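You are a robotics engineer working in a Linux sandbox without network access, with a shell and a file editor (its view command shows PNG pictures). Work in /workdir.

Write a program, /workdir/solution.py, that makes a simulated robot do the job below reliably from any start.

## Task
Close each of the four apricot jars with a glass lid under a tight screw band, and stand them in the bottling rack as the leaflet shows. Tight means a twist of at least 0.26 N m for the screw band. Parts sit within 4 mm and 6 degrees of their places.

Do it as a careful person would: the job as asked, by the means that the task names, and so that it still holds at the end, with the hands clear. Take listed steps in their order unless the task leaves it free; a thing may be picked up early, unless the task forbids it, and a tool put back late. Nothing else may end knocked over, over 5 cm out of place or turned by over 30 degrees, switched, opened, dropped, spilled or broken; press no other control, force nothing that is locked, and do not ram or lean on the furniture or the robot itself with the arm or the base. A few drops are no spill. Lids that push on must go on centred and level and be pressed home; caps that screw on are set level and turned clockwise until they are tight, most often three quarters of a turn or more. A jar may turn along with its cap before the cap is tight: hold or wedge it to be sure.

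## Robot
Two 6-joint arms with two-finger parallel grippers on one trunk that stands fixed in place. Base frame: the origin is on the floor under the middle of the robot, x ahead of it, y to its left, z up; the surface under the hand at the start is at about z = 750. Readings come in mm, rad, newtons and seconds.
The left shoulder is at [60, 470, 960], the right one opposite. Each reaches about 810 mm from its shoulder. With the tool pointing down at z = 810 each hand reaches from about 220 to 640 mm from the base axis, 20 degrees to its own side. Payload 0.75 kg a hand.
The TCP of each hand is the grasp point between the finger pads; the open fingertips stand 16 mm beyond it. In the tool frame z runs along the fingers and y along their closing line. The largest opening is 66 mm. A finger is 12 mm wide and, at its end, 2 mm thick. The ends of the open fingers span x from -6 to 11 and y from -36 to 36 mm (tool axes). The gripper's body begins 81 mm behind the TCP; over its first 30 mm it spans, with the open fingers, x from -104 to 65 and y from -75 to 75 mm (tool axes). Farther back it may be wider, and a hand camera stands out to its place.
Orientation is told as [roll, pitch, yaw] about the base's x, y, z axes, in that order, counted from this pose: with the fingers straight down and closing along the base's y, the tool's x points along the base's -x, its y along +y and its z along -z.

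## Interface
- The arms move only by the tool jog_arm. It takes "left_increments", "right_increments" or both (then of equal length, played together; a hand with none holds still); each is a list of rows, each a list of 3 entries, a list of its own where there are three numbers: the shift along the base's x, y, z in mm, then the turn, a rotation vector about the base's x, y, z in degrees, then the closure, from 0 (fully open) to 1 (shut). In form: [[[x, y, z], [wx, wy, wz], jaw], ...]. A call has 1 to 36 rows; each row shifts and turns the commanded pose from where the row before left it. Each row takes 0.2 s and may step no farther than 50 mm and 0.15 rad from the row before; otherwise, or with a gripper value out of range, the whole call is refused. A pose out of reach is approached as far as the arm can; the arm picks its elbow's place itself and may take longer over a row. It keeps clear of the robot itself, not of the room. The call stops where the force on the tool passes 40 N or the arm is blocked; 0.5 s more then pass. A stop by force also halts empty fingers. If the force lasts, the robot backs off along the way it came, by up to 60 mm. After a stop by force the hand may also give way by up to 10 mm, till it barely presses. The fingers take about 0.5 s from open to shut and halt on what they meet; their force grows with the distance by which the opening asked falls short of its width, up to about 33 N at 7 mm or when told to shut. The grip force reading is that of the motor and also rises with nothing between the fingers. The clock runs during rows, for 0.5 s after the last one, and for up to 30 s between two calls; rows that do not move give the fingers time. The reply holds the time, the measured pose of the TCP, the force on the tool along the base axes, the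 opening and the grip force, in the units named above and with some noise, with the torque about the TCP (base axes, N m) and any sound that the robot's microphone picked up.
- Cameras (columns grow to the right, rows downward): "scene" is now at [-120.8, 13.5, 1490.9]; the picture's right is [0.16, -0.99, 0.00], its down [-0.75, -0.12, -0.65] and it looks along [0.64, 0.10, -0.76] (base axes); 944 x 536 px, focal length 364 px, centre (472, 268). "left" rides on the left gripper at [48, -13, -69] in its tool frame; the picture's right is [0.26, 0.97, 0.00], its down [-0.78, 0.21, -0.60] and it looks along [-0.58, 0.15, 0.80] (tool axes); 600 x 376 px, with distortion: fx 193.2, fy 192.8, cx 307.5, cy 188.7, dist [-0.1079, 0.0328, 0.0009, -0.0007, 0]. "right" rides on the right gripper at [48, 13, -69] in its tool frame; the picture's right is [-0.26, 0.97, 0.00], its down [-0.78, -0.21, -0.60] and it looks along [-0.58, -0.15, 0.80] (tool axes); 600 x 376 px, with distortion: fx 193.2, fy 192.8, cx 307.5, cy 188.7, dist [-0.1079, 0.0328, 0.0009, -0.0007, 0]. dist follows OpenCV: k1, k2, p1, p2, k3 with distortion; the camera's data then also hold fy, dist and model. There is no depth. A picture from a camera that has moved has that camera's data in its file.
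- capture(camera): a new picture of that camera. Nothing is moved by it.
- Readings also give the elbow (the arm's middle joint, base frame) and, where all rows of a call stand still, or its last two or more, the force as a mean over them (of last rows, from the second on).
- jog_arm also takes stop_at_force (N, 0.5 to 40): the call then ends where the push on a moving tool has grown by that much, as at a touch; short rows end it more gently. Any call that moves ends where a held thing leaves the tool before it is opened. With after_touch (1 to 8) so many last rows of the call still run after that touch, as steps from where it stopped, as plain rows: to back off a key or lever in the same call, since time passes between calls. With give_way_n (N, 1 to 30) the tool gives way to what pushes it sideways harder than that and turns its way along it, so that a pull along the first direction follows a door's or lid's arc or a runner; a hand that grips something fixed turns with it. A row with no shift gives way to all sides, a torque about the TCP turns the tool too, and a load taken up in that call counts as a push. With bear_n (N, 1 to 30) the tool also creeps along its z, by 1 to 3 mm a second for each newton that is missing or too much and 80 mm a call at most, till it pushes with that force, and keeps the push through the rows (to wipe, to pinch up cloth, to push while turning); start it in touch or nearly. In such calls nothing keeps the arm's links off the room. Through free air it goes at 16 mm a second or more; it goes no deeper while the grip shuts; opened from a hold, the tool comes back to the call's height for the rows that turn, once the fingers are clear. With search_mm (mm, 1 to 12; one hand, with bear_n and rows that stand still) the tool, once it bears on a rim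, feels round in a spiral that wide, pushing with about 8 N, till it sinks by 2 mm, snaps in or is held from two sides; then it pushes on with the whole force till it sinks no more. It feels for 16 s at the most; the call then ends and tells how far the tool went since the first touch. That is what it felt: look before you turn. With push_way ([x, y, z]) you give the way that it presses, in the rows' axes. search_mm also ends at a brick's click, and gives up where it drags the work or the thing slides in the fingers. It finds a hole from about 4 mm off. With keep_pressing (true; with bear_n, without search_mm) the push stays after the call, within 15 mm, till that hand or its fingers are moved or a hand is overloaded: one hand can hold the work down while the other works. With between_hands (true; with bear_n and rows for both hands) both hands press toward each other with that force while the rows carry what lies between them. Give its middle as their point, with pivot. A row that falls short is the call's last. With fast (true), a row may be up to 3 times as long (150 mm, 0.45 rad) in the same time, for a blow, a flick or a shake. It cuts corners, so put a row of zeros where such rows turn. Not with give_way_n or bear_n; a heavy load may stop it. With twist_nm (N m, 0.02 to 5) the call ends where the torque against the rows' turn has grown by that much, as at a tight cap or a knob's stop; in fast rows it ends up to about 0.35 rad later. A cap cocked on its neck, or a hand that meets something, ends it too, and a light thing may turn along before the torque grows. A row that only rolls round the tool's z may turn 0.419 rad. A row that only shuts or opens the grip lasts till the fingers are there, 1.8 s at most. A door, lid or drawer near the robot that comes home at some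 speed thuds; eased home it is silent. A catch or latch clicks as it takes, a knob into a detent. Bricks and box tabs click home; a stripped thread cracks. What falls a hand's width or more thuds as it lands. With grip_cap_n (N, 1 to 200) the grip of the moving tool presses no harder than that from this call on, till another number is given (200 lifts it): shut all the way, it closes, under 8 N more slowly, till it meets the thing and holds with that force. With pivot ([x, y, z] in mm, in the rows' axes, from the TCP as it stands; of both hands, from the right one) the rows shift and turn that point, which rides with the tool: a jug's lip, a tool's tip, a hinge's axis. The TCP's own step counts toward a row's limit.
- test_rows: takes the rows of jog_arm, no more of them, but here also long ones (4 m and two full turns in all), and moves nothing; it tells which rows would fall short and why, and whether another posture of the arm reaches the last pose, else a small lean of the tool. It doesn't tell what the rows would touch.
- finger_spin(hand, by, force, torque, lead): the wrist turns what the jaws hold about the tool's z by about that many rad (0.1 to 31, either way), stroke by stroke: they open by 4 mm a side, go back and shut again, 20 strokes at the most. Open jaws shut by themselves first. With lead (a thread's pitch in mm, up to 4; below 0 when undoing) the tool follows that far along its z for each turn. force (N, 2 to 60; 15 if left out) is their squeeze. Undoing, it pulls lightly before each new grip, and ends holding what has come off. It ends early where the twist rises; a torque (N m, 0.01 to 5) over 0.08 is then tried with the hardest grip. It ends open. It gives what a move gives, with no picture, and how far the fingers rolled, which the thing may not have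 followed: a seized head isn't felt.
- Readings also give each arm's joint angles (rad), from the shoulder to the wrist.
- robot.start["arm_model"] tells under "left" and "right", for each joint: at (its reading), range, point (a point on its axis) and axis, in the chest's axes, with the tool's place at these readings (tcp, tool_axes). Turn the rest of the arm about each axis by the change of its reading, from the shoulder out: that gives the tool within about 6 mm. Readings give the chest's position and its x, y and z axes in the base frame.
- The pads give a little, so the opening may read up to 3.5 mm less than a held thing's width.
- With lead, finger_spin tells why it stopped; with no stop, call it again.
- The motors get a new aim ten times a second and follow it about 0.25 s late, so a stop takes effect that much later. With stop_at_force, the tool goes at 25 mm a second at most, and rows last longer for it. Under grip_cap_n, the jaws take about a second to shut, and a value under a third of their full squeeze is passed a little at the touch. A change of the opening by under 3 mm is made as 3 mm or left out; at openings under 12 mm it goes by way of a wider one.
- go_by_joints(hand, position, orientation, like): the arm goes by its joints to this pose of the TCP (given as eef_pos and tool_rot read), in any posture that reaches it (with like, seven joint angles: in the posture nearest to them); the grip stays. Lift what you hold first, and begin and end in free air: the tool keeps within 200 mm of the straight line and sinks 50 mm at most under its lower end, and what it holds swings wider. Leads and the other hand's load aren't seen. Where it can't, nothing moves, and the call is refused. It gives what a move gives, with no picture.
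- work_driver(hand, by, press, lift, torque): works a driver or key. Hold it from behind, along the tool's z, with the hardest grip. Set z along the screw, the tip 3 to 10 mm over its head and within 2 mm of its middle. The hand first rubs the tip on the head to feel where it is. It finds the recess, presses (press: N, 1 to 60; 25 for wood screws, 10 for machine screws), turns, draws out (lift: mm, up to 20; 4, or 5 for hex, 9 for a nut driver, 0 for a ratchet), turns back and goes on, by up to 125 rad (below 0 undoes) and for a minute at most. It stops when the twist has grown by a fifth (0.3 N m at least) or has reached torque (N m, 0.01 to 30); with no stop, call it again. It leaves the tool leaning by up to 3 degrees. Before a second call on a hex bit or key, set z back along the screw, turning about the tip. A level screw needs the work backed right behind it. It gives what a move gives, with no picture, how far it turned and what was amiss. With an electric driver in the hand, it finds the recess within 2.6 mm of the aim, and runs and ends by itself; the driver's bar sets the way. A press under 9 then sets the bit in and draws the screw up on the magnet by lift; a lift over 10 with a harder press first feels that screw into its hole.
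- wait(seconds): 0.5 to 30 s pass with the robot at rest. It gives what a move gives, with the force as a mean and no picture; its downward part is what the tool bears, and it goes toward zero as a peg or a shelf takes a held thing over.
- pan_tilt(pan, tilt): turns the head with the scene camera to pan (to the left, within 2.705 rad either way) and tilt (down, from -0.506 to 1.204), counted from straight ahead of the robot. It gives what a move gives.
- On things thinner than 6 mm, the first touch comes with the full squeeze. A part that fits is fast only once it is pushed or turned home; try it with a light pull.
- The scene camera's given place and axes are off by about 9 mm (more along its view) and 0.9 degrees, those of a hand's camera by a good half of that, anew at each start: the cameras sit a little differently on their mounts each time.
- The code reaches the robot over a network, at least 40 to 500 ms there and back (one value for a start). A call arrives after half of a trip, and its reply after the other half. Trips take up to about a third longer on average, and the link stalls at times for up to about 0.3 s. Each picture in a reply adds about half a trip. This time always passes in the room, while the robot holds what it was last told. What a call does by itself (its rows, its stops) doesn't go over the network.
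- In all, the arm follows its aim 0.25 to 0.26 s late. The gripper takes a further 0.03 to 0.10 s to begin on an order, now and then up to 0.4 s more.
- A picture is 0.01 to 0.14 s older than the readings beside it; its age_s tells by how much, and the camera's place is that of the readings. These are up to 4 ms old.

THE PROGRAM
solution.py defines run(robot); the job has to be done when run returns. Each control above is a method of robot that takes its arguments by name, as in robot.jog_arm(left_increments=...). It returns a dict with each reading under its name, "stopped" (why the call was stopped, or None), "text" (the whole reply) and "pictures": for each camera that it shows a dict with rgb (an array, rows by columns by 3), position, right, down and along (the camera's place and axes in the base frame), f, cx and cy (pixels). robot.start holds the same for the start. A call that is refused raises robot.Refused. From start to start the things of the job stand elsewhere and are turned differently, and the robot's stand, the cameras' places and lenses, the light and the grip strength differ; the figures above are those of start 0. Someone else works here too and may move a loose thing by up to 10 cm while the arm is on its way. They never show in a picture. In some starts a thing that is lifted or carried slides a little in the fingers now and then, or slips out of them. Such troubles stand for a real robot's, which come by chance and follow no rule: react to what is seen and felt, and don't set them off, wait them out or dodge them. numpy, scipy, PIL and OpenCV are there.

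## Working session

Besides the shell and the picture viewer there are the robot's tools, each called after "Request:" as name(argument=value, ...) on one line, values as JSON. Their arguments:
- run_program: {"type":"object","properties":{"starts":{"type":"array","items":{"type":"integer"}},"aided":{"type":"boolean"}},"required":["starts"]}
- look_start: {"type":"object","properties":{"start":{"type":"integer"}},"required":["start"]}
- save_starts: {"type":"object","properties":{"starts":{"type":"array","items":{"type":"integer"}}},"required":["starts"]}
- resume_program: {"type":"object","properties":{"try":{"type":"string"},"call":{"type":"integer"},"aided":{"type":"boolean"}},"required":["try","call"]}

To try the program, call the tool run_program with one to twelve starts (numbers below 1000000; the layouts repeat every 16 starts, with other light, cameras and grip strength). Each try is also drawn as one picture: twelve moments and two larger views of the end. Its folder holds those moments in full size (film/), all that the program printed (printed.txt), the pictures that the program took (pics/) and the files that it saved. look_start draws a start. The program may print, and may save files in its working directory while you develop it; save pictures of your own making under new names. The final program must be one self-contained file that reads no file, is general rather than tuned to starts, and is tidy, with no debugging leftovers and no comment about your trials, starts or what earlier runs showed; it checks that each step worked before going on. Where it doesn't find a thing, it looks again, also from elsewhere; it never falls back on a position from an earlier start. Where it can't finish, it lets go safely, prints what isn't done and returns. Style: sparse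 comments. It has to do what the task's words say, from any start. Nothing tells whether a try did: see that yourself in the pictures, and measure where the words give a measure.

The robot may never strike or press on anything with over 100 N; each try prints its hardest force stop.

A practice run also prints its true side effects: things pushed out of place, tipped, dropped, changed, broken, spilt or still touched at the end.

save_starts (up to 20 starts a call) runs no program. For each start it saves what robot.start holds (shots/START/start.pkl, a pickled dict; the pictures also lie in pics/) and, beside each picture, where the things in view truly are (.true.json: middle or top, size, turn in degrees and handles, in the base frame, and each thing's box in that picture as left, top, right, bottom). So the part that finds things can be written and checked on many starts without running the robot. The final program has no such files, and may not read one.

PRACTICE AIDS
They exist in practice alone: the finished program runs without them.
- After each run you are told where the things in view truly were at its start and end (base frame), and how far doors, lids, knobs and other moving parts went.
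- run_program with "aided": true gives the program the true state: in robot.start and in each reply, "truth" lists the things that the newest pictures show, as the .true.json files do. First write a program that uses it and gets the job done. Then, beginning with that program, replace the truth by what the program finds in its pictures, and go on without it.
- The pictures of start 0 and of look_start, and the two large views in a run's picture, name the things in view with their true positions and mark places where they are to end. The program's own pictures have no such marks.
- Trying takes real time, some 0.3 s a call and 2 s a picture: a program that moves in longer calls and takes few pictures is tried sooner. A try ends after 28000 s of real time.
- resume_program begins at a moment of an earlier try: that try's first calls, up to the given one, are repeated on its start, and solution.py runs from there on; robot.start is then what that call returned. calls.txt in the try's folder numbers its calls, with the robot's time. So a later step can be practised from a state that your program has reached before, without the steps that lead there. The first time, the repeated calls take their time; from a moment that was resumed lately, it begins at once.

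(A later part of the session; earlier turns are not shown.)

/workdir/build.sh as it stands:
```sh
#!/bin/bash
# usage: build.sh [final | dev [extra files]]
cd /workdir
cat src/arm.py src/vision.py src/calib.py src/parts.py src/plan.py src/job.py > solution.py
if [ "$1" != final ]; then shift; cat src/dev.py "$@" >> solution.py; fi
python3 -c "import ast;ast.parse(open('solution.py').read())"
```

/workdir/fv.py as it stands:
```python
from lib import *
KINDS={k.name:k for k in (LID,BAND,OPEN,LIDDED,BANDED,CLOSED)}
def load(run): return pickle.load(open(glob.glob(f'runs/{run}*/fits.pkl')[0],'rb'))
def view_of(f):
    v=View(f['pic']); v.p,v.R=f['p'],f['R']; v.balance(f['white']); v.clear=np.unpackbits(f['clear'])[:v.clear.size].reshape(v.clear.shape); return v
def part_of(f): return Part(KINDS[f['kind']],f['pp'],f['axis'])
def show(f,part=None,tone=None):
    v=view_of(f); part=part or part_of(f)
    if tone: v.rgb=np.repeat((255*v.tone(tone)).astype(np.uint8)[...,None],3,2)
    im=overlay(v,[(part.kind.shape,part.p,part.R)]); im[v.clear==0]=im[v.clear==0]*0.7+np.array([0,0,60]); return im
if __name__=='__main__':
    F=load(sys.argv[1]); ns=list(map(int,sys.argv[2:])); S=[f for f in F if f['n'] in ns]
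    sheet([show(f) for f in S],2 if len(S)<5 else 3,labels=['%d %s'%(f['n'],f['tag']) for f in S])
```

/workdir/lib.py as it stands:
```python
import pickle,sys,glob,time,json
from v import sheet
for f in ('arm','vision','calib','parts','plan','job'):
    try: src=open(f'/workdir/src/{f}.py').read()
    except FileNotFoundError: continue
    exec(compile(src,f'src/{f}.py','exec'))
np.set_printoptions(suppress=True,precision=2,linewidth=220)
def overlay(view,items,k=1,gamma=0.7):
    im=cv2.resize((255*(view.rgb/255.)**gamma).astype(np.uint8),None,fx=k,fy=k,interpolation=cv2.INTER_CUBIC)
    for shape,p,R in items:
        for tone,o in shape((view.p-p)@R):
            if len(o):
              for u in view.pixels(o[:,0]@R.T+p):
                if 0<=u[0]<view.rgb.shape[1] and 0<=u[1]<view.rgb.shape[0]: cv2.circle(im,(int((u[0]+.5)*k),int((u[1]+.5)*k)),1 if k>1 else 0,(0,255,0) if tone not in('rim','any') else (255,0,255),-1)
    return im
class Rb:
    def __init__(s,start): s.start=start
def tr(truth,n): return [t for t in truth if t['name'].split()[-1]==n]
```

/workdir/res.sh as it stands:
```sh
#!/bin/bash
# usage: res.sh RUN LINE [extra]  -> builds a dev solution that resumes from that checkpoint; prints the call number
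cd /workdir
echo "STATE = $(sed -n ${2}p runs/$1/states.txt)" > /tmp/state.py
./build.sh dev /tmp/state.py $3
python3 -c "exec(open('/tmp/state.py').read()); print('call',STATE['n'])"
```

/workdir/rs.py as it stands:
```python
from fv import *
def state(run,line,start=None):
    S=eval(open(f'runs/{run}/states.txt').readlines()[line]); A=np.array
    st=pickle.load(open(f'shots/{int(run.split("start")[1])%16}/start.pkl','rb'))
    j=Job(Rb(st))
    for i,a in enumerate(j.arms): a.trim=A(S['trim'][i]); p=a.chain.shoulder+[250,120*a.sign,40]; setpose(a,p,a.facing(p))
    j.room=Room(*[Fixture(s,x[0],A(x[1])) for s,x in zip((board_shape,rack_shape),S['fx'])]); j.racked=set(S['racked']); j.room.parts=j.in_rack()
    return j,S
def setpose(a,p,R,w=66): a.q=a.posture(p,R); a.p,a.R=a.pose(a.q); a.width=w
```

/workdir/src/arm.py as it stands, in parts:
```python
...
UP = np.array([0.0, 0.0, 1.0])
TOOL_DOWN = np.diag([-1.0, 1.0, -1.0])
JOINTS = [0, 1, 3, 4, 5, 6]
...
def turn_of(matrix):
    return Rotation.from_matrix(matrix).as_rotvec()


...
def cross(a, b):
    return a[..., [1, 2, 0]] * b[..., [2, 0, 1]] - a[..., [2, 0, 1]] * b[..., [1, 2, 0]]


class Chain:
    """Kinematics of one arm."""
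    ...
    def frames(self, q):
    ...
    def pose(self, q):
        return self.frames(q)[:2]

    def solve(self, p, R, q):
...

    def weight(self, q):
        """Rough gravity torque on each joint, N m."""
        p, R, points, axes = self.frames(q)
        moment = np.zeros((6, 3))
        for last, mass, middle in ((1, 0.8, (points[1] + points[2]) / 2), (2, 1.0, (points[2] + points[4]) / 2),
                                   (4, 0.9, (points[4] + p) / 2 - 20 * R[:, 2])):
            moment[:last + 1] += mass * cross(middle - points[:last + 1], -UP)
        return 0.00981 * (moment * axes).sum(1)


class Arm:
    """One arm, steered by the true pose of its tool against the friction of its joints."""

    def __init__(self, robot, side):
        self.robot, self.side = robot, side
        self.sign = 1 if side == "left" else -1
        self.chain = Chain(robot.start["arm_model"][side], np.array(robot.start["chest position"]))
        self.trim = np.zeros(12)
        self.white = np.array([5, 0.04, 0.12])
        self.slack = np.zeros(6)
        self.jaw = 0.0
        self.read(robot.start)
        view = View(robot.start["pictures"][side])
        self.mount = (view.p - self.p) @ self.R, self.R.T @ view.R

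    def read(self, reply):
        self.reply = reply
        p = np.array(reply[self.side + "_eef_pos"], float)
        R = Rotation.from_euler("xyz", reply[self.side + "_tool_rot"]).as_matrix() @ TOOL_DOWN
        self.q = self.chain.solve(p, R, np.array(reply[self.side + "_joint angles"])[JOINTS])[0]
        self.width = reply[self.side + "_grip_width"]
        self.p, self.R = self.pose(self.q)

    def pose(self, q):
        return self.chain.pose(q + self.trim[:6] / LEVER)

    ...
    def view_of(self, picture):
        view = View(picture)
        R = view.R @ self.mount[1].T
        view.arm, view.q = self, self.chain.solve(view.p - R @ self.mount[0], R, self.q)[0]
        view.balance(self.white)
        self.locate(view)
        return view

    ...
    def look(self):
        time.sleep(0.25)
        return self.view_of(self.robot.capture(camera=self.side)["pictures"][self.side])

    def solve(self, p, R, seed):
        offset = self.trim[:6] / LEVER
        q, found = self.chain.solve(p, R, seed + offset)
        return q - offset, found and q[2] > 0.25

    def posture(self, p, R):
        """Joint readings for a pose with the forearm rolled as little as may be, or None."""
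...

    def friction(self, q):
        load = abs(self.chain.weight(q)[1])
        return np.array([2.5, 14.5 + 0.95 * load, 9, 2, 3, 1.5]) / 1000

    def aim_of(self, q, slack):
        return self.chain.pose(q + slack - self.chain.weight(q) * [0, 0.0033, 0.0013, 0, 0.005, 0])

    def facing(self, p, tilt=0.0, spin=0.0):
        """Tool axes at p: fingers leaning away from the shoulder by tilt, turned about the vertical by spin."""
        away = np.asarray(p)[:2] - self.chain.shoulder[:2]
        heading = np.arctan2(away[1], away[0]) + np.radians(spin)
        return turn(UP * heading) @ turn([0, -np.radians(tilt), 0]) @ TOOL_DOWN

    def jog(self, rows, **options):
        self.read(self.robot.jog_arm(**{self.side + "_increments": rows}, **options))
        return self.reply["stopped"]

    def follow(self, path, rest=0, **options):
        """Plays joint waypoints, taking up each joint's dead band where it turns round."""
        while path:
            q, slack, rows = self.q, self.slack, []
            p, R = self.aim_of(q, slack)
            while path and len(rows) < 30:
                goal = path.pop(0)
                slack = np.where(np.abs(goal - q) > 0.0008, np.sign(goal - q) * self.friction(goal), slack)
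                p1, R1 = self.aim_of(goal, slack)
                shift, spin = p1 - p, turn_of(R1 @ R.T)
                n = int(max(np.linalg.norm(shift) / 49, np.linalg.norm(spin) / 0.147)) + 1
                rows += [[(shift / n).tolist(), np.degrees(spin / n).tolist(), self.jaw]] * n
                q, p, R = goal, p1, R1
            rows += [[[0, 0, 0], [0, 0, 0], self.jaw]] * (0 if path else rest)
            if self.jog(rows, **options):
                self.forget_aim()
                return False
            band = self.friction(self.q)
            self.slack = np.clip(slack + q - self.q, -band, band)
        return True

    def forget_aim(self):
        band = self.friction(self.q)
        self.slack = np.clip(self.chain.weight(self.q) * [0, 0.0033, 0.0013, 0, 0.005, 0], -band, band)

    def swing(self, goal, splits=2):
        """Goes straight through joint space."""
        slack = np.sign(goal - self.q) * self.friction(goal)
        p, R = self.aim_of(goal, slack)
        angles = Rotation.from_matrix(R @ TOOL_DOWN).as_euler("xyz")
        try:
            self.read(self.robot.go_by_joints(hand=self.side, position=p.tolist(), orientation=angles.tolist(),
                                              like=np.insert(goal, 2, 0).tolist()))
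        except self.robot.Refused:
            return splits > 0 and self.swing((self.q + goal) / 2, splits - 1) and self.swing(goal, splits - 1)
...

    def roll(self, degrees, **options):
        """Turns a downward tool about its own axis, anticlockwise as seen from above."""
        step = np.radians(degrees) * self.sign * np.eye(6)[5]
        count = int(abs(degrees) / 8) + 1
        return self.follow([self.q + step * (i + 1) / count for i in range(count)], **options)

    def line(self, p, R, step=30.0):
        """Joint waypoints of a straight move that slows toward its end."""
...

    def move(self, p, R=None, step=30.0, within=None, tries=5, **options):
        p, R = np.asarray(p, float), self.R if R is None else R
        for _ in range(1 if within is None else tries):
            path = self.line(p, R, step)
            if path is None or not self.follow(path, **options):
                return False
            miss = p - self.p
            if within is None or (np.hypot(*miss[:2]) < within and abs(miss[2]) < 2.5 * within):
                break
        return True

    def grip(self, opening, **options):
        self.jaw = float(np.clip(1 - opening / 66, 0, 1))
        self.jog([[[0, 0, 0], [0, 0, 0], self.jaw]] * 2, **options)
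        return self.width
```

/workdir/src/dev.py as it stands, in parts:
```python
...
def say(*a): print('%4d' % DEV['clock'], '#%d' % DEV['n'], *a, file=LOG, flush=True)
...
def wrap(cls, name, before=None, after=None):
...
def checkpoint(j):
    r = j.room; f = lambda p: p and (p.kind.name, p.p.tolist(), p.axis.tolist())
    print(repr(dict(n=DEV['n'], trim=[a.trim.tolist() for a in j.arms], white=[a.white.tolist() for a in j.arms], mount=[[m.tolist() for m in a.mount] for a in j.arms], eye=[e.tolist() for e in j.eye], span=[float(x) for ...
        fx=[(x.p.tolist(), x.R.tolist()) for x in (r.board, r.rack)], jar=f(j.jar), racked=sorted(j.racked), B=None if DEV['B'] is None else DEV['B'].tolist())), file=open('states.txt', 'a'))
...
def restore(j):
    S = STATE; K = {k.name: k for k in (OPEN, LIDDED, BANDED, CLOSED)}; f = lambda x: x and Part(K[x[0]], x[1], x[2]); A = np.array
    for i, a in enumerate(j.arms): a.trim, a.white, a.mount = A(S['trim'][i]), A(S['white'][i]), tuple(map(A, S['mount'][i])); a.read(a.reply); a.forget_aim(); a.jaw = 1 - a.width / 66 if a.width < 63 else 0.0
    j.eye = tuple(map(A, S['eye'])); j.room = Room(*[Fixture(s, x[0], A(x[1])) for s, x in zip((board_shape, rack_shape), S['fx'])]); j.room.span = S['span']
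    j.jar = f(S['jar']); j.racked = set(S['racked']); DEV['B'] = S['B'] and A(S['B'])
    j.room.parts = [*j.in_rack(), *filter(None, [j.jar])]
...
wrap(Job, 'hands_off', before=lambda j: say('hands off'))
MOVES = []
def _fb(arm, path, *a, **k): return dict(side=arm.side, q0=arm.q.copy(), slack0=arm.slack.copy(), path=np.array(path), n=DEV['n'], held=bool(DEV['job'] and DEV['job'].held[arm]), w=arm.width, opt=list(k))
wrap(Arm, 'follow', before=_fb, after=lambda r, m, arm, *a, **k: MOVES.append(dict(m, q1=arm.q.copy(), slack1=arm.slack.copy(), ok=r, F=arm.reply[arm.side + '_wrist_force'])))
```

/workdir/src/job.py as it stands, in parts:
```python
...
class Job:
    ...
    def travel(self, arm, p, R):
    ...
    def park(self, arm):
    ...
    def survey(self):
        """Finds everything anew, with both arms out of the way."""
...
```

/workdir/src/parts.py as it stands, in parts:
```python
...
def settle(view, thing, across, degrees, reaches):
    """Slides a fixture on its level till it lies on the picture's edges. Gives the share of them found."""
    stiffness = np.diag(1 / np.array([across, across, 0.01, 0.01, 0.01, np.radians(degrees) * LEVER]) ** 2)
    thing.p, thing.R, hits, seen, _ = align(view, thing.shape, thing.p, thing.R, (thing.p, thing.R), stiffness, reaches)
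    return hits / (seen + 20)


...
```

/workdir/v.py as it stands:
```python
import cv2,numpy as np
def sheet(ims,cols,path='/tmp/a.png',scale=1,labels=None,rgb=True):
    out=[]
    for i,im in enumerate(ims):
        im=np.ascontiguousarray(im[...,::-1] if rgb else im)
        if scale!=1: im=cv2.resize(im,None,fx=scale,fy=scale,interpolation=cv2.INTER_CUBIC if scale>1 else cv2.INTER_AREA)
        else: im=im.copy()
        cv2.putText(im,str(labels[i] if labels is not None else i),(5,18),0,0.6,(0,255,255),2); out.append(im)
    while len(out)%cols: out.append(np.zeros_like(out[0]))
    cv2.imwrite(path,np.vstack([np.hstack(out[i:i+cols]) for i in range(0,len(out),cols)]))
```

```bash
cd /workdir; cat > /tmp/ex.py <<'E'
def step(j):
    j.survey(); arm=j.arms[1]; rb=j.robot; out=[]
    p=np.array([384,-9,900.]); j.travel(arm,p,arm.facing(p)); cmd=np.zeros(3)
    def rec(tag): out.append((tag,DEV['clock'],cmd.copy(),arm.q.copy(),arm.p.copy()))
    rec('start')
    for d in ([0,0,-25],[0,0,-2],[0,0,-2],[0,0,10],[0,0,10],[0,0,10],[0,0,2],[0,0,2],[0,0,-10],[0,0,-10],[0,0,-10],'g','o',[0,0,30],'g','o',[5,0,0],[5,0,0],[-5,0,0],[-5,0,0]):
        if d=='g': arm.grip(0)
        elif d=='o': arm.grip(56)
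        else: cmd+=d; arm.jog([[d,[0,0,0],arm.jaw]])
        z=[arm.p-p]; t=[DEV['clock']]; rec(str(d))
        for k in range(3):
            arm.read(rb.wait(seconds=0.5*(1+k))); z.append(arm.p-p); t.append(DEV['clock']); rec('w')
        say('S',d,cmd,*z,np.round(np.diff(t),1))
    pickle.dump(out,open('settle.pkl','wb'))
    raise KeyError
Job.step=step
E
./res.sh 032_start50 1 /tmp/ex.py
```

```text
call 52
```

Request:
resume_program(try="032_start50", call=52)

```text
start 50: the program ran to its end; ended at 243 s after 84 calls; force stops 0; side effects: none; picture: runs/034_start50/film.png
truly, at the start (base frame, mm): apricot preserve jar middle [618.0, 385.0, 804.0], turned -75.0 degrees; glass jar lid middle [384.0, 437.0, 772.0], turned -29.0 degrees; apricot preserve jar middle [556.0, -89.0, 804.0], turned -27.0 degrees; glass jar lid middle [601.0, -178.0, 772.0], turned 38.0 degrees; apricot preserve jar middle [378.0, 325.0, 804.0], turned -151.0 degrees; glass jar lid middle [533.0, 396.0, 772.0], turned -113.0 degrees; apricot preserve jar middle [661.0, 122.0, 804.0], turned 64.0 degrees; glass jar lid middle [387.0, -11.0, 772.0], turned -76.0 degrees; screw band middle [580.0, 470.0, 771.0], turned -90.0 degrees; screw band middle [402.0, -209.0, 771.0], turned -152.0 degrees; screw band middle [424.0, 524.0, 767.0], turned -108.0 degrees; screw band middle [509.0, -194.0, 771.0], turned 0.0 degrees; bottling rack middle [505.0, 140.0, 784.0], turned -90.0 degrees; bottling board middle [520.0, 140.0, 756.0], turned -90.0 degrees; khaki shorts middle [541.0, -374.0, 783.0], its own corners (two of the hem, then the upper outer ends) [[551.0, -328.0, 751.0], [422.0, -337.0, 751.0], [423.0, -441.0, 756.0], [571.0, -467.0, 752.0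]], the middle of its top edge [465.0, -394.0, 751.0], 18% lying open
truly, at the end (base frame, mm): apricot preserve jar middle [618.0, 385.0, 804.0], turned -75.0 degrees; glass jar lid middle [384.0, 437.0, 772.0], turned -29.0 degrees; apricot preserve jar middle [556.0, -89.0, 804.0], turned -27.0 degrees; glass jar lid middle [601.0, -178.0, 772.0], turned 38.0 degrees; apricot preserve jar middle [378.0, 325.0, 804.0], turned -151.0 degrees; glass jar lid middle [533.0, 396.0, 772.0], turned -113.0 degrees; apricot preserve jar middle [661.0, 122.0, 804.0], turned 64.0 degrees; glass jar lid middle [387.0, -11.0, 772.0], turned -76.0 degrees; screw band middle [580.0, 470.0, 771.0], turned -90.0 degrees; screw band middle [402.0, -209.0, 771.0], turned -152.0 degrees; screw band middle [424.0, 524.0, 767.0], turned -108.0 degrees; screw band middle [509.0, -194.0, 771.0], turned 0.0 degrees; bottling rack middle [505.0, 140.0, 784.0], turned -90.0 degrees; bottling board middle [520.0, 140.0, 756.0], turned -90.0 degrees; khaki shorts middle [541.0, -374.0, 783.0], its own corners (two of the hem, then the upper outer ends) [[551.0, -328.0, 751.0], [422.0, -337.0, 751.0], [423.0, -441.0, 756.0], [571.0, -467.0, 752.0]], the middle of its top edge [465.0, -394.0, 751.0], 18% lying open
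FAILED KeyError()
```

```bash
cd /workdir; grep -E " S " runs/034_start50/log.txt | cut -c1-170
```

```text
 107 #60 S [0, 0, -25] [  0.   0. -25.] [  1.3   2.5 -17.5] [  0.8   2.4 -18.7] [  1.    2.3 -19.4] [  0.8   2.1 -20.4] [1.4 2.  2.5]
 114 #64 S [0, 0, -2] [  0.   0. -27.] [  0.9   2.5 -22. ] [  0.8   2.5 -22.6] [  0.7   2.2 -23.4] [  0.2   2.  -24. ] [1.4 2.  2.4]
 121 #68 S [0, 0, -2] [  0.   0. -29.] [  0.4   2.3 -24.3] [  0.4   2.3 -25. ] [  0.3   2.2 -25.5] [  0.3   2.1 -26. ] [1.4 1.9 2.5]
 128 #72 S [0, 0, 10] [  0.   0. -19.] [ -1.8  -0.7 -25.3] [ -1.8  -0.5 -24.8] [ -1.7  -0.1 -24.5] [ -1.6   0.1 -24.2] [1.4 2.  2.4]
 135 #76 S [0, 0, 10] [ 0.  0. -9.] [ -2.2  -0.5 -18.7] [ -2.1  -0.5 -17.9] [ -1.9  -0.3 -17.6] [ -1.8   0.  -17.1] [1.4 1.9 2.4]
 142 #80 S [0, 0, 10] [0. 0. 1.] [-1.8  0.4 -8.5] [-1.6  0.4 -8. ] [-1.5  0.6 -7.3] [-1.4  0.7 -7. ] [1.5 1.9 2.6]
 149 #84 S [0, 0, 2] [0. 0. 3.] [-1.8  0.3 -6.9] [-1.7  0.4 -6.2] [-1.5  0.6 -5.8] [-1.3  0.8 -5.4] [1.4 2.  2.5]
 156 #88 S [0, 0, 2] [0. 0. 5.] [-2. -0. -5.] [-1.7  0.2 -4.3] [-1.4  0.3 -3.7] [-1.4  0.6 -3.2] [1.6 1.9 2.5]
 163 #92 S [0, 0, -10] [ 0.  0. -5.] [-0.6  2.1 -7.9] [ -0.9   1.3 -10. ] [ -1.    1.  -10.4] [ -0.9   0.9 -10.9] [1.4 1.9 2.5]
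 170 #96 S [0, 0, -10] [  0.   0. -15.] [ -0.5   1.5 -16.2] [ -0.5   1.5 -16.6] [ -0.5   1.4 -17. ] [ -0.7   1.3 -17.4] [1.4 1.9 2.5]
 177 #100 S [0, 0, -10] [  0.   0. -25.] [ -0.7   1.5 -24.7] [ -0.8   1.4 -25.2] [ -0.8   1.2 -25.6] [ -1.    1.1 -26.3] [1.4 2.  2.4]
 185 #104 S g [  0.   0. -25.] [ -1.1   1.  -26.6] [ -1.2   0.8 -26.7] [ -1.3   0.5 -26.6] [ -1.2   0.7 -26.4] [1.4 2.1 2.4]
 192 #108 S o [  0.   0. -25.] [ -0.7   0.6 -26.6] [ -0.8   0.7 -26.8] [ -1.    0.7 -27. ] [ -0.9   0.7 -27.5] [1.4 2.  2.4]
 199 #112 S [0, 0, 30] [0. 0. 5.] [-2.5 -0.9 -9.2] [-2.6 -0.7 -8.2] [-2.1 -0.7 -7.4] [-2.1 -0.  -6.9] [1.4 2.  2.3]
 206 #116 S g [0. 0. 5.] [-2.6  0.2 -6.4] [-2.3  0.2 -5.6] [-2.1  0.3 -5.1] [-2.   0.4 -4.5] [1.4 1.9 2.4]
 214 #120 S o [0. 0. 5.] [-1.7 -0.4 -3.1] [-1.6 -0.2 -2.7] [-1.4 -0.1 -2.4] [-1.3  0.2 -1.9] [1.4 1.9 2.4]
 221 #124 S [5, 0, 0] [5. 0. 5.] [2.1 1.  5.6] [2.4 1.3 5.8] [2.7 1.6 6. ] [2.9 1.7 6. ] [1.5 2.  2.4]
 228 #128 S [5, 0, 0] [10.  0.  5.] [7.1 1.9 5.7] [7.4 2.1 5.8] [7.8 2.3 6. ] [8.  2.4 6. ] [1.4 2.  2.5]
 235 #132 S [-5, 0, 0] [5. 0. 5.] [ 6.   0.6 -2.2] [ 5.   0.5 -5.3] [ 4.8  0.4 -5.4] [ 4.5  0.4 -5.5] [1.6 2.  2.5]
 242 #136 S [-5, 0, 0] [0. 0. 5.] [  0.1  -0.1 -13.4] [ -0.2  -0.1 -13.4] [ -0.4  -0.1 -13.1] [ -0.6  -0.2 -13. ] [1.5 1.9 2.4]
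```

```bash
cd /workdir; cat > /tmp/q.py <<'E'
import sys; sys.path.insert(0,'/workdir')
from rs import *
j,S=state('032_start50',0); a=j.arms[1]
O=pickle.load(open('runs/034_start50/settle.pkl','rb'))
p=np.array([384,-9,900.]); goal=a.posture(p,a.facing(p)); qp=j.arms[1].q
p0,R0=a.aim_of(goal,np.sign(goal-qp)*a.friction(goal))
np.set_printoptions(precision=1)
print(a.friction(goal)*1000, a.chain.weight(goal))
for i in range(1,len(O),4):
    qc=a.chain.solve(p0+O[i][2],R0,goal)[0]
    print('%-12s'%O[i][0],'cmd',(qc-goal)[[0,1,2,4]]*1000,' e:',*[ (qc-O[i+k][3])[[0,1,2,4]]*1000 for k in (0,1,3)])
E
python3 /tmp/q.py
```

```text
[ 2.5 24.1  9.   2.   3.   1.5] [ 0.  10.1  4.1 -0.  -0.   0. ]
[0, 0, -25]  cmd [  2.5   0.6  50.8 -71.9]  e: [ 2.4 -8.8  9.  -8.6] [ 1.8 -7.4  2.4 -3.4] [  2.2 -10.5   2.4  -3.3]
[0, 0, -2]   cmd [  2.5   1.8  55.3 -77.6]  e: [  1.9 -10.2   3.3  -2.4] [  1.7 -10.3   1.4  -0.5] [  1.5 -11.4  -1.1  -0.8]
[0, 0, -2]   cmd [  2.5   3.1  59.7 -83.2]  e: [  1.4 -10.2   2.2  -3.4] [  1.5 -12.8   4.9  -5.4] [  1.6 -14.5   4.6  -5.5]
[0, 0, 10]   cmd [  2.5  -2.6  36.8 -54.6]  e: [  1.1 -18.5 -19.    6.1] [  1.6 -19.  -16.5   4.2] [  1.2 -19.7 -13.1   3.5]
[0, 0, 10]   cmd [  2.5  -6.8  11.2 -24.9]  e: [  0.4 -23.7 -20.6   7.9] [  0.6 -23.6 -18.2   5.3] [  1.1 -21.7 -18.9   8.4]
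[0, 0, 10]   cmd [  2.5  -9.3 -17.3   6.2]  e: [  0.8 -26.7 -14.4   4.7] [  1.  -24.8 -16.2   6.7] [  0.9 -24.1 -14.    5.9]
[0, 0, 2]    cmd [  2.5  -9.6 -23.5  12.6]  e: [  0.9 -25.8 -17.2   6.8] [  0.9 -24.  -18.3   8. ] [  1.  -25.9 -12.1   4.7]
[0, 0, 2]    cmd [  2.5  -9.8 -29.7  19.1]  e: [  1.  -25.6 -18.    5.3] [  1.1 -25.  -16.8   5.5] [  1.  -22.8 -17.2   7.7]
[0, 0, -10]  cmd [  2.5  -8.    0.2 -12.6]  e: [  0.6 -23.6   2.   -2.8] [  0.9 -21.6  -8.7   4. ] [  1.3 -21.3 -12.4   6.4]
[0, 0, -10]  cmd [  2.5  -4.4  26.9 -42.9]  e: [  1.1 -18.8  -1.3  -2.2] [  1.1 -19.   -2.2  -1.1] [  1.1 -20.1  -2.8  -1.4]
[0, 0, -10]  cmd [  2.5   0.6  50.8 -71.9]  e: [  0.9 -13.4  -6.4   1.5] [  0.8 -13.   -8.9   3.6] [  0.9 -14.  -10.8   4.4]
g            cmd [  2.5   0.6  50.8 -71.9]  e: [  0.9 -15.6  -8.7   2. ] [  1.  -14.5 -11.2   3.4] [  1.8 -15.8  -7.7  -0.7]
o            cmd [  2.5   0.6  50.8 -71.9]  e: [  1.2 -15.3  -9.3   2.1] [  0.9 -15.5  -9.5   2.6] [  0.1 -18.1  -7.1   0.5]
[0, 0, 30]   cmd [  2.5  -9.8 -29.7  19.1]  e: [ -0.5 -27.5 -28.6  12.4] [ -0.9 -25.3 -29.3  13. ] [ -1.  -25.2 -25.1  12.6]
g            cmd [  2.5  -9.8 -29.7  19.1]  e: [ -0.1 -27.3 -19.5   6.6] [  0.4 -28.1 -15.4   3.2] [  1.2 -24.8 -17.9   6.6]
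o            cmd [  2.5  -9.8 -29.7  19.1]  e: [  0.4 -25.6 -11.7  -2.3] [  0.7 -24.3 -12.8  -0.4] [  1.  -25.8  -7.3  -3.4]
[5, 0, 0]    cmd [ -4.7   8.9 -64.9  35.6]  e: [ -2.3  -7.4 -16.6  -0.4] [ -2.2  -7.5 -15.8   0.8] [ -1.2 -11.3  -8.   -3.1]
[5, 0, 0]    cmd [ -11.8   29.  -102.8   53.6]  e: [ -2.6  -8.9 -13.5  -0. ] [ -2.4 -11.2  -8.7  -2.4] [ -1.8 -15.4  -0.   -6.9]
[-5, 0, 0]   cmd [ -4.7   8.9 -64.9  35.6]  e: [  3.9 -31.9   3.6  -4.2] [  2.6 -33.4  -4.    0.9] [  2.  -31.   -9.2   3.7]
[-5, 0, 0]   cmd [  2.5  -9.8 -29.7  19.1]  e: [  3.7 -50.5   1.2  -1.1] [  3.2 -49.4  -0.9  -0.1] [  2.8 -47.3  -3.6   0.4]
```

```bash
cd /workdir; python3 - <<'E'
s=open('src/arm.py').read()
a=s.index('    def weight(self, q):'); b=s.index('class Arm:')
s=s[:a]+'''    def weight(self, q, load=0.0):
        """Rough gravity torque on each joint, N m, with a load in kg."""
        p, R, points, axes = self.frames(q)
        moment = np.zeros((6, 3))
        for last, mass, middle in ((1, 0.8, (points[1] + points[2]) / 2), (2, 1.0, (points[2] + points[4]) / 2),
                                   (4, 0.9, (points[4] + p) / 2 - 20 * R[:, 2]), (4, load, p)):
            moment[:last + 1] += mass * cross(middle - points[:last + 1], -UP)
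        return 0.00981 * (moment * axes).sum(1)


'''+s[b:]
s=s.replace('''        self.slack = np.zeros(6)
        self.jaw = 0.0
        self.read(robot.start)
''','''        self.jaw = self.load = 0.0
        self.read(robot.start)
        self.aim = self.q + self.lead(self.q, 0)
''')
s=s.replace('''        return self.view_of(self.robot.capture(camera=self.side)["pictures"][self.side])''','''        self.read(self.robot.capture(camera=self.side))
        return self.view_of(self.reply["pictures"][self.side])''')
a=s.index('    def friction(self, q):'); b=s.index('    def facing(')
s=s[:a]+'''    def lead(self, q, way):
        """How far the aim has to lead each joint, against gravity and friction, to move it one way (+1, -1 or 0)."""
        weight = self.chain.weight(q, self.load)
        friction = np.array([2.5, 14.5 + 0.95 * abs(weight[1]), 9, 2, 3, 1.5])
        return (way * friction - weight * [0, 3.3, 1.3, 0, 5, 0]) / 1000

'''+s[b:]
a=s.index('    def jog(self'); b=s.index('    def roll(')
s=s[:a]+'''    def jog(self, rows, **options):
        self.read(self.robot.jog_arm(**{self.side + "_increments": rows}, **options))
        if self.reply["stopped"]:
            self.aim = self.q
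        return not self.reply["stopped"]

    def follow(self, path, rest=0, **options):
        """Plays joint waypoints, taking up each joint's dead band where it turns round."""
        q = self.q
        while path:
            rows, (p, R) = [], self.chain.pose(self.aim)
            while path and len(rows) < 27:
                goal = path.pop(0)
                moving = np.abs(goal - q) > 0.0005
                self.aim = np.where(moving, goal + self.lead(goal, np.sign(goal - q)), self.aim)
                p1, R1 = self.chain.pose(self.aim)
                shift, spin = p1 - p, turn_of(R1 @ R.T)
                n = int(max(np.linalg.norm(shift) / 49, np.linalg.norm(spin) / 0.147)) + 1
                rows += [[(shift / n).tolist(), np.degrees(spin / n).tolist(), self.jaw]] * n
                q, p, R = np.where(moving, goal, q), p1, R1
            if not self.jog(rows + [[[0, 0, 0], [0, 0, 0], self.jaw]] * (0 if path else rest), **options):
                return False
        return True

    def swing(self, goal, splits=2):
        """Goes straight through joint space."""
        aim = goal + self.lead(goal, np.sign(goal - self.q))
        p, R = self.chain.pose(aim)
        angles = Rotation.from_matrix(R @ TOOL_DOWN).as_euler("xyz")
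        try:
            self.read(self.robot.go_by_joints(hand=self.side, position=p.tolist(), orientation=angles.tolist(),
                                              like=np.insert(goal, 2, 0).tolist()))
        except self.robot.Refused:
            return splits > 0 and self.swing((self.q + goal) / 2, splits - 1) and self.swing(goal, splits - 1)
        self.aim = self.q if self.reply["stopped"] else aim
        return not self.reply["stopped"]

'''+s[b:]
open('src/arm.py','w').write(s)
d=open('src/dev.py').read()
d=d.replace("a.forget_aim();","a.aim = np.array(S['aim'][i]) if 'aim' in S else a.q + a.lead(a.q, 0);").replace("white=[a.white.tolist()","aim=[a.aim.tolist() for a in j.arms], white=[a.white.tolist()")
a=d.index('MOVES = []')
d=d[:a]+'''MOVES = []
def _rd(r, m, arm, reply):
    if hasattr(arm, 'aim'): MOVES.append(dict(side=arm.side, t=reply['clock'], n=DEV['n'], aim=arm.aim.copy(), q=arm.q.copy(), raw=np.array(reply[arm.side + '_joint angles'])[JOINTS], load=arm.load, w=arm.width, stopped=bool(reply.get('stopped')), F=reply[arm.side + '_wrist_force'], T=reply[arm.side + '_wrist_torque'], tag=DEV.get('tag')))
wrap(Arm, 'read', after=_rd)
'''
open('src/dev.py','w').write(d)
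E
cat > /tmp/ex.py <<'E'
def work(j):
    rb=j.robot; rng=np.random.default_rng(1)
    for a in j.arms: j.park(a)
    pickle.dump((rb.start['arm_model'],rb.start['chest position']),open('model.pkl','wb'))
    for arm in j.arms:
        for x,y,tilt in ((320,0,0),(400,250,0),(560,380,10),(580,0,35),(320,0,70)):
            p=np.array([x,y*arm.sign,930.]); R=arm.facing(p,tilt)
            q=arm.posture(p+25*UP,R)
            if q is None: say('skip',p); continue
            DEV['tag']='swing'; arm.swing(q); DEV['tag']='wait'; arm.read(rb.wait(seconds=0.5))
            for k,d in enumerate([np.zeros(3),-8*UP]+[rng.normal(0,2,3) for _ in range(4)]):
                p=p+d; DEV['tag']='move'; arm.move(p,R); e0=arm.p-p
                DEV['tag']='still'; arm.jog([[[0,0,0],[0,0,0],arm.jaw]]); say('M',arm.side[0],d,e0,arm.p-p)
        j.park(arm)
Job.work=work
E
./build.sh dev /tmp/ex.py
```

```text
(no output)
```

Request:
run_program(starts=[49,51,52])

```text
start 49: the program ran to its end; ended at 130 s after 116 calls; force stops 0; side effects: none; picture: runs/035_start49/film.png
truly, at the start (base frame, mm): apricot preserve jar middle [614.0, 146.0, 804.0], turned 20.0 degrees; glass jar lid middle [537.0, 397.0, 760.0], turned 37.0 degrees; apricot preserve jar middle [713.0, -76.0, 804.0], turned -171.0 degrees; glass jar lid middle [454.0, -340.0, 772.0], turned 10.0 degrees; apricot preserve jar middle [432.0, 151.0, 804.0], turned 62.0 degrees; glass jar lid middle [575.0, 233.0, 772.0], turned 167.0 degrees; apricot preserve jar middle [434.0, -197.0, 804.0], turned 84.0 degrees; glass jar lid middle [603.0, -190.0, 772.0], turned 120.0 degrees; screw band middle [630.0, 320.0, 771.0], turned -90.0 degrees; screw band middle [615.0, -379.0,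 771.0], turned -144.0 degrees; screw band middle [525.0, 320.0, 771.0], turned -90.0 degrees; screw band middle [710.0, -334.0, 771.0], turned 21.0 degrees; bottling rack middle [555.0, -10.0, 784.0], turned -90.0 degrees; bottling board middle [570.0, -10.0, 756.0], turned -90.0 degrees
truly, at the end (base frame, mm): apricot preserve jar middle [614.0, 146.0, 804.0], turned 20.0 degrees; glass jar lid middle [537.0, 397.0, 760.0], turned 37.0 degrees; apricot preserve jar middle [713.0, -76.0, 804.0], turned -171.0 degrees; glass jar lid middle [454.0, -340.0, 772.0], turned 10.0 degrees; apricot preserve jar middle [432.0, 151.0, 804.0], turned 62.0 degrees; glass jar lid middle [575.0, 233.0, 772.0], turned 167.0 degrees; apricot preserve jar middle [434.0, -197.0, 804.0], turned 84.0 degrees; glass jar lid middle [603.0, -190.0, 772.0], turned 120.0 degrees; screw band middle [630.0, 320.0, 771.0], turned -90.0 degrees; screw band middle [615.0, -379.0, 771.0], turned -144.0 degrees; screw band middle [525.0, 320.0, 771.0], turned -90.0 degrees; screw band middle [710.0, -334.0, 771.0], turned 21.0 degrees; khaki shorts middle [591.0, -523.0, 783.0], its own corners (two of the hem, then the upper outer ends) [[601.0, -478.0, 751.0], [472.0, -487.0, 751.0], [473.0, -591.0, 756.0], [621.0, -617.0, 752.0]], the middle of its top edge [515.0, -544.0, 751.0], 18% lying open

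start 51: the program ran to its end; ended at 117 s after 116 calls; force stops 0; side effects: none; picture: runs/035_start51/film.png
truly, at the start (base frame, mm): apricot preserve jar middle [636.0, 257.0, 804.0], turned 3.0 degrees; glass jar lid middle [573.0, 502.0, 760.0], turned -84.0 degrees; apricot preserve jar middle [667.0, -163.0, 804.0], turned -160.0 degrees; glass jar lid middle [463.0, -155.0, 772.0], turned -91.0 degrees; apricot preserve jar middle [475.0, 250.0, 804.0], turned -90.0 degrees; glass jar lid middle [508.0, 329.0, 772.0], turned -135.0 degrees; apricot preserve jar middle [475.0, -70.0, 804.0], turned -90.0 degrees; glass jar lid middle [595.0, -75.0, 772.0], turned -124.0 degrees; screw band middle [580.0, 420.0, 771.0], turned -90.0 degrees; screw band middle [382.0, -204.0, 771.0], turned 55.0 degrees; screw band middle [474.0, 457.0, 771.0], turned -44.0 degrees; screw band middle [501.0, -266.0, 771.0], turned -72.0 degrees; bottling rack middle [505.0, 90.0, 784.0], turned -90.0 degrees; bottling board middle [520.0, 90.0, 756.0], turned -90.0 degrees
truly, at the end (base frame, mm): apricot preserve jar middle [636.0, 257.0, 804.0], turned 3.0 degrees; glass jar lid middle [573.0, 502.0, 760.0], turned -84.0 degrees; apricot preserve jar middle [667.0, -163.0, 804.0], turned -160.0 degrees; glass jar lid middle [463.0, -155.0, 772.0], turned -91.0 degrees; apricot preserve jar middle [475.0, 250.0, 804.0], turned -90.0 degrees; glass jar lid middle [508.0, 329.0, 772.0], turned -135.0 degrees; apricot preserve jar middle [475.0, -70.0, 804.0], turned -90.0 degrees; glass jar lid middle [595.0, -75.0, 772.0], turned -124.0 degrees; screw band middle [580.0, 420.0, 771.0], turned -90.0 degrees; screw band middle [382.0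, -204.0, 771.0], turned 55.0 degrees; screw band middle [474.0, 457.0, 771.0], turned -44.0 degrees; screw band middle [501.0, -266.0, 771.0], turned -72.0 degrees; khaki shorts middle [541.0, -424.0, 783.0], its own corners (two of the hem, then the upper outer ends) [[551.0, -378.0, 751.0], [422.0, -387.0, 751.0], [423.0, -491.0, 756.0], [571.0, -517.0, 752.0]], the middle of its top edge [465.0, -444.0, 751.0], 18% lying open

start 52: the program ran to its end; ended at 107 s after 116 calls; force stops 0; side effects: none; picture: runs/035_start52/film.png
truly, at the start (base frame, mm): apricot preserve jar middle [490.0, 508.0, 792.0], turned 167.0 degrees; glass jar lid middle [615.0, 505.0, 760.0], turned -30.0 degrees; apricot preserve jar middle [702.0, -156.0, 804.0], turned -93.0 degrees; glass jar lid middle [618.0, -113.0, 772.0], turned 17.0 degrees; apricot preserve jar middle [465.0, 261.0, 804.0], turned 89.0 degrees; glass jar lid middle [452.0, 369.0, 772.0], turned -164.0 degrees; apricot preserve jar middle [560.0, -334.0, 789.0], turned 1.0 degrees; glass jar lid middle [684.0, -251.0, 772.0], turned 105.0 degrees; screw band middle [630.0, 420.0, 771.0], turned -90.0 degrees; screw band middle [434.0, -148.0, 771.0], turned -144.0 degrees; screw band middle [607.0, 266.0, 771.0], turned -139.0 degrees; screw band middle [486.0, -266.0, 771.0], turned -146.0 degrees; bottling rack middle [555.0, 90.0, 784.0], turned -90.0 degrees; khaki shorts middle [590.0, -425.0, 782.0], its own corners (two of the hem, then the upper outer ends) [[602.0, -378.0, 751.0], [471.0, -388.0, 751.0], [472.0, -492.0, 755.0], [621.0, -517.0, 752.0]], the middle of its top edge [515.0, -445.0, 751.0], 18% lying open; bottling board middle [570.0, 90.0, 756.0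], turned -90.0 degrees
truly, at the end (base frame, mm): apricot preserve jar middle [490.0, 508.0, 792.0], turned 167.0 degrees; glass jar lid middle [615.0, 505.0, 760.0], turned -30.0 degrees; apricot preserve jar middle [702.0, -156.0, 804.0], turned -93.0 degrees; glass jar lid middle [618.0, -113.0, 772.0], turned 17.0 degrees; apricot preserve jar middle [465.0, 261.0, 804.0], turned 89.0 degrees; glass jar lid middle [452.0, 369.0, 772.0], turned -164.0 degrees; apricot preserve jar middle [560.0, -334.0, 789.0], turned 1.0 degrees; glass jar lid middle [684.0, -251.0, 772.0], turned 105.0 degrees; screw band middle [630.0, 420.0, 771.0], turned -90.0 degrees; screw band middle [434.0, -148.0, 771.0], turned -144.0 degrees; screw band middle [607.0, 266.0, 771.0], turned -139.0 degrees; screw band middle [486.0, -266.0, 771.0], turned -146.0 degrees; khaki shorts middle [590.0, -425.0, 782.0], its own corners (two of the hem, then the upper outer ends) [[602.0, -378.0, 751.0], [471.0, -388.0, 751.0], [472.0, -492.0, 755.0], [621.0, -517.0, 752.0]], the middle of its top edge [515.0, -445.0, 751.0], 18% lying open
```

```bash
cd /workdir; cat > /tmp/q.py <<'E'
import sys; sys.path.insert(0,'/workdir')
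from lib import *
np.set_printoptions(precision=1)
for s in (49,51,52):
    L=[l for l in open(f'runs/035_start{s}/log.txt') if ' M ' in l]
    import re
    A=np.array([[float(x) for x in re.findall(r'-?\d+\.\d*',l.split(' M ')[1])] for l in L]).reshape(-1,6,9)
    for k,n in ((slice(0,1),'25down'),(slice(1,2),'8down'),(slice(2,6),'rand')):
        B=A[:,k].reshape(-1,9); print(s,n,'rms0',np.sqrt((B[:,3:6]**2).mean(0)),'rms1',np.sqrt((B[:,6:]**2).mean(0)),'mean1',B[:,6:].mean(0),'drift',np.sqrt(((B[:,6:]-B[:,3:6])**2).mean(0)))
M=pickle.load(open('runs/035_start51/moves.pkl','rb')); print(M[5]['raw'].tolist())
for m0,m in list(zip(M,M[1:]))[2:32]: print(m['tag'],'dq',(m['raw']-m0['raw'])[[0,1,2,4]]*1000,'e',(m['aim']-m['q'])[[0,1,2,4]]*1000,'q-raw',(m['q']-m['raw'])[[0,1,2,4]]*1000)
E
python3 /tmp/q.py
```

```text
49 25down rms0 [1.  1.1 1. ] rms1 [1.2 1.3 1.6] mean1 [-1.  -0.2 -1.3] drift [0.3 0.2 1.5]
49 8down rms0 [1.4 0.9 0.8] rms1 [1.4 1.  1.3] mean1 [-0.9 -0.4 -1.2] drift [0.3 0.3 0.9]
49 rand rms0 [0.8 0.7 1.2] rms1 [0.9 0.8 1.4] mean1 [-0.3 -0.   0. ] drift [0.3 0.3 0.5]
51 25down rms0 [0.8 0.7 0.8] rms1 [0.9 0.7 1.5] mean1 [-0.7 -0.2 -1.3] drift [0.2 0.1 1.5]
51 8down rms0 [0.8 0.5 1.2] rms1 [0.9 0.7 1.5] mean1 [-0.7 -0.  -1.2] drift [0.2 0.2 0.6]
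51 rand rms0 [0.8 0.8 1.3] rms1 [0.9 0.8 1.6] mean1 [-0.2  0.   0.6] drift [0.4 0.3 0.5]
52 25down rms0 [1.1 1.4 1.5] rms1 [1.2 1.5 1.7] mean1 [-1.1  0.2 -0.9] drift [0.3 0.2 1.4]
52 8down rms0 [1.1 1.1 1.6] rms1 [1.2 1.1 1.6] mean1 [-0.6  0.5 -0.9] drift [0.1 0.2 0.5]
52 rand rms0 [0.9 1.1 1.6] rms1 [1.  1.1 1.9] mean1 [-0.2  0.4  0.8] drift [0.3 0.2 0.6]
[1.068, 0.693, 0.96, -0.003, 1.492, 0.002]
wait dq [ 0.  4. -4.  2.] e [ 2.  -9.1 -8.  -1.1] q-raw [-0.1 -0.4 -1.5  1. ]
move dq [  2.   0.  84. -83.] e [ 1.2 -3.5 -1.4 -2.3] q-raw [-1.3 -1.6  1.5 -0.7]
still dq [ 0.  0.  7. -5.] e [ 1.  -4.2 -7.4  2.5] q-raw [-1.1 -0.9  0.5 -0.5]
move dq [  0.   2.  16. -22.] e [-4.3 -2.8 -2.  -1.4] q-raw [-0.8 -1.  -0.1  1.3]
still dq [0. 0. 1. 0.] e [-4.2 -2.6 -3.7  0.1] q-raw [-0.9 -1.2  0.7 -0.3]
move dq [-3.  0.  9. -4.] e [ -4.7  -3.2 -13.3   9.3] q-raw [ 0.  -0.6  1.3 -1.5]
still dq [0. 0. 0. 0.] e [ -3.8  -4.7 -10.9   6.4] q-raw [-0.9  0.9 -1.2  1.4]
move dq [  0. -18.  18.  -2.] e [  3.7 -50.1  -2.3  -3.4] q-raw [-0.8 -1.2  0.9 -0.5]
still dq [ 0. -3.  3. -1.] e [  2.9 -48.4  -3.9  -3.4] q-raw [-0.   0.1 -0.5  0.6]
move dq [ 1. -6.  7. -2.] e [  1.6 -50.   -1.2  -4.4] q-raw [1.  0.6 0.3 0.3]
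still dq [0. 0. 2. 0.] e [  1.6 -49.4  -2.2  -3.9] q-raw [ 1.1 -0.  -0.6 -0.2]
move dq [  0.   4. -14.   7.] e [ -3.   -5.6 -11.   -0.3] q-raw [-0.4 -0.6 -0.4 -0.8]
still dq [-1.  2. -5.  5.] e [-2.  -8.4 -3.9 -6.5] q-raw [-0.4  0.2 -2.5  0.4]
swing dq [-487. -475.  666. -194.] e [ 485.3  466.6 -673.6  188.2] q-raw [-0.7  0.2  1.2 -0.3]
wait dq [-2.  0.  4.  0.] e [ -5.2 -41.1   4.3  -6.9] q-raw [ 0.8 -0.3 -1.3  0.8]
move dq [ -2.  33.  42. -71.] e [ -2.9  -5.4  10.9 -10.6] q-raw [ 0.5 -0.8  0.  -1.1]
still dq [ 0.  4.  1. -4.] e [-2.  -9.  10.3 -8.5] q-raw [-0.4 -1.2 -0.4  0.8]
move dq [ -2.   7.  16. -24.] e [-1.6 -6.3  7.8 -6.7] q-raw [ 1.2 -1.2  0.6 -1.3]
still dq [0. 0. 2. 0.] e [-0.8 -7.4  8.  -7.8] q-raw [ 0.4 -0.  -1.6 -0.2]
move dq [ 4. -9. 10. -9.] e [  3.3 -42.2   3.3  -4.9] q-raw [-0.1  0.1 -0.4  1.5]
still dq [0. 0. 0. 0.] e [  3.2 -40.4   1.5  -2.9] q-raw [ 0.  -1.6  1.3 -0.6]
move dq [ 0.  9. -8. -5.] e [ -3.8  -5.4 -10.5   2.2] q-raw [ 0.2 -0.4  0.1 -0.6]
still dq [ 0.  1. -4.  3.] e [-3.5 -6.8 -6.  -1. ] q-raw [-0.1 -0.  -0.4 -0.4]
move dq [ 3. -7.  9. -1.] e [  0.6 -44.8   7.7  -0.9] q-raw [ 1.   0.2 -0.6  0.5]
still dq [ 2. -1.  2.  0.] e [  0.7 -43.7   6.2  -0.4] q-raw [-1.   0.2 -1.  -0. ]
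move dq [ -7. -13.   7.   1.] e [ -2.6 -40.8   4.3   5.9] q-raw [-0.4  2.3 -1.5  0.4]
still dq [0. 0. 1. 0.] e [ -2.1 -39.1   1.5   7. ] q-raw [-0.9  0.6  0.3 -0.7]
swing dq [-394.  206. -415.   44.] e [ 392.1 -244.7  418.1  -38.1] q-raw [-1.1  0.1 -1.3  0.4]
wait dq [-2.  0. -2.  0.] e [ -2.3  -5.6 -11.3  -1.5] q-raw [-0.3  0.1  0.3 -1.2]
move dq [  0.  13.  67. -84.] e [-2.4  2.2 -6.   0.4] q-raw [-0.2 -0.9 -0.7  1.7]
```

```bash
cd /workdir; cat > tj.py <<'E'
from lib import *
def data(run,side):
    model,chest=pickle.load(open(f'runs/{run}/model.pkl','rb')); ch=Chain(model[side],np.array(chest))
    M=[m for m in pickle.load(open(f'runs/{run}/moves.pkl','rb')) if m['side']==side]; out=[]
    for a,b,c in zip(M,M[1:],M[2:]):
        if b['tag']=='move' and c['tag']=='still': out.append((c['raw']-a['raw'],c['aim']-(c['q']+c['raw'])/2,ch.weight(c['q']),c['q']))
    return [np.array(x) for x in zip(*out)]
if __name__=='__main__':
  np.set_printoptions(precision=1)
  for j in range(5):
    print('joint',j); X=[];Y=[]
    for s in (49,51,52):
      for side in('left','right'):
        dq,e,w,q=data(f'035_start{s}',side); k=np.abs(dq[:,j])>0.0025; S=np.sign(dq[k,j]); y=e[k,j]*1000; W=w[k,j]
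        A=np.c_[S,np.ones(len(S))]
        if j==1: y=y+3.3*W-0.95*S*abs(W)
        if j==2: y=y+1.3*W
        if j==4: y=y+5*W
        x=np.linalg.lstsq(A,y,rcond=None)[0]; print('  ',s,side,len(y),'f,b',x,'res %.1f'%np.std(y-A@x))
        X.append(np.c_[S,S*abs(W),W,np.ones(len(S))]); Y.append(e[k,j]*1000)
    X=np.vstack(X);Y=np.concatenate(Y); x=np.linalg.lstsq(X,Y,rcond=1e-3)[0]; print('  all',np.round(x,2).tolist(),'res %.1f'%np.std(Y-X@x))
E
python3 tj.py
```

```text
joint 0
   49 left 7 f,b [1.5 0.5] res 1.3
   49 right 11 f,b [ 1.9 -0.4] res 1.1
   51 left 13 f,b [ 1.9 -0.9] res 1.3
   51 right 12 f,b [ 1.7 -0.1] res 1.4
   52 left 9 f,b [1.2 0.5] res 2.9
   52 right 10 f,b [ 0.6 -0.5] res 2.4
  all [1.53, 0.0, 0.0, -0.25] res 1.9
joint 1
   49 left 20 f,b [12.7  0.4] res 2.5
   49 right 23 f,b [10.2  4.7] res 2.2
   51 left 20 f,b [13.1  2.1] res 3.9
   51 right 22 f,b [12.2  1.5] res 2.2
   52 left 23 f,b [8.9 4.8] res 3.0
   52 right 19 f,b [12.9  1.7] res 2.8
  all [10.41, 1.14, -2.7, -2.23] res 3.2
joint 2
   49 left 23 f,b [ 6.  -0.1] res 2.9
   49 right 21 f,b [ 5.2 -4.8] res 2.3
   51 left 21 f,b [ 6.3 -1.8] res 6.0
   51 right 20 f,b [ 6.5 -1.1] res 3.0
   52 left 21 f,b [ 4.5 -2.9] res 4.1
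   52 right 21 f,b [6.2 0.9] res 3.9
  all [5.84, 0.05, -2.69, 3.68] res 4.4
joint 3
   49 left 9 f,b [-1.8 -2. ] res 3.4
   49 right 8 f,b [-0.6  1.1] res 1.7
   51 left 11 f,b [-2.6  0.2] res 5.0
   51 right 8 f,b [0.4 3.5] res 2.5
   52 left 12 f,b [-1.1 -3.2] res 6.2
   52 right 13 f,b [ 0.5 -0.8] res 4.0
  all [1.46, -1138.99, -739.95, 0.13] res 3.3
joint 4
   49 left 17 f,b [ 3.3 -1.5] res 2.4
   49 right 17 f,b [2.7 1.9] res 3.0
   51 left 15 f,b [ 1.2 -1.7] res 5.4
   51 right 22 f,b [ 1.  -1.2] res 2.0
   52 left 20 f,b [ 1.6 -0.3] res 2.8
   52 right 20 f,b [ 2.1 -2.8] res 4.0
  all [1.7, 1.3, -4.85, -1.04] res 3.7
```

```bash
cd /workdir; python3 - <<'E'
s=open('src/arm.py').read()
s=s.replace('''        friction = np.array([2.5, 14.5 + 0.95 * abs(weight[1]), 9, 2, 3, 1.5])
        return (way * friction - weight * [0, 3.3, 1.3, 0, 5, 0]) / 1000
''','''        friction = np.array([1.8, 10.5 + 1.15 * abs(weight[1]), 6.2, 1, 2.2, 1.2])
        return (way * friction - weight * [0, 3.0, 1.7, 0, 5.5, 0]) / 1000 + np.where(way > 0, *self.lag)
''')
s=s.replace('''        self.jaw = self.load = 0.0
''','''        self.jaw = self.load = 0.0
        self.way, self.lag = np.zeros(6), np.zeros((2, 6))
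''')
s=s.replace('''                moving = np.abs(goal - q) > 0.0005
                self.aim = np.where(moving, goal + self.lead(goal, np.sign(goal - q)), self.aim)
''','''                moving = np.abs(goal - q) > 0.0005
                self.way = np.where(moving, np.sign(goal - q), self.way)
                self.aim = np.where(moving, goal + self.lead(goal, self.way), self.aim)
''')
s=s.replace('''        aim = goal + self.lead(goal, np.sign(goal - self.q))
''','''        self.way, self.lag = np.sign(goal - self.q), self.lag / 2
        aim = goal + self.lead(goal, self.way)
''')
a=s.index('    def move(self'); b=s.index('    def grip(')
s=s[:a]+'''    def move(self, p, R=None, step=30.0, rest=0, **options):
        path = self.line(np.asarray(p, float), self.R if R is None else R, step)
        return bool(path) and self.follow(path, rest, **options)

    def reach(self, p, R, across, height, step=30.0):
        """Moves through free air, learning how far the joints lag, till the tool is within so many mm of a pose."""
        for _ in range(4):
            if not self.move(p, R, step, rest=1):
                return False
            short = self.solve(p, R, self.q)[0] - self.q
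            self.lag = np.clip(self.lag + 0.8 * short * [self.way > 0, self.way < 0], -0.01, 0.01)
            if np.hypot(*(p - self.p)[:2]) < across and abs(p[2] - self.p[2]) < height:
                break
        return True

'''+s[b:]
open('src/arm.py','w').write(s)
E
cat > /tmp/ex.py <<'E'
def work(j):
    rb=j.robot; rng=np.random.default_rng(1)
    for a in j.arms: j.park(a)
    for arm in j.arms:
        for x,y,tilt in ((320,0,0),(400,250,0),(560,380,10),(580,0,35),(320,0,70),(450,0,10),(600,250,25)):
            p=np.array([x,y*arm.sign,930.]); R=arm.facing(p,tilt)
            q=arm.posture(p+25*UP,R)
            if q is None: say('skip',p); continue
            arm.swing(q); arm.look(); n=DEV['n']
            arm.reach(p,R,0.7,2.5); e=[arm.p-p]; n=DEV['n']-n
            p=p-6*UP; arm.move(p,R,rest=1); e+=[arm.p-p]
            p=p-8*UP; arm.move(p,R,rest=1); e+=[arm.p-p]
            arm.grip(40); e+=[arm.p-p]; arm.grip(66)
            say('M',arm.side[0],float(n),*e)
        j.park(arm)
Job.work=work
E
./build.sh dev /tmp/ex.py
```

```text
(no output)
```

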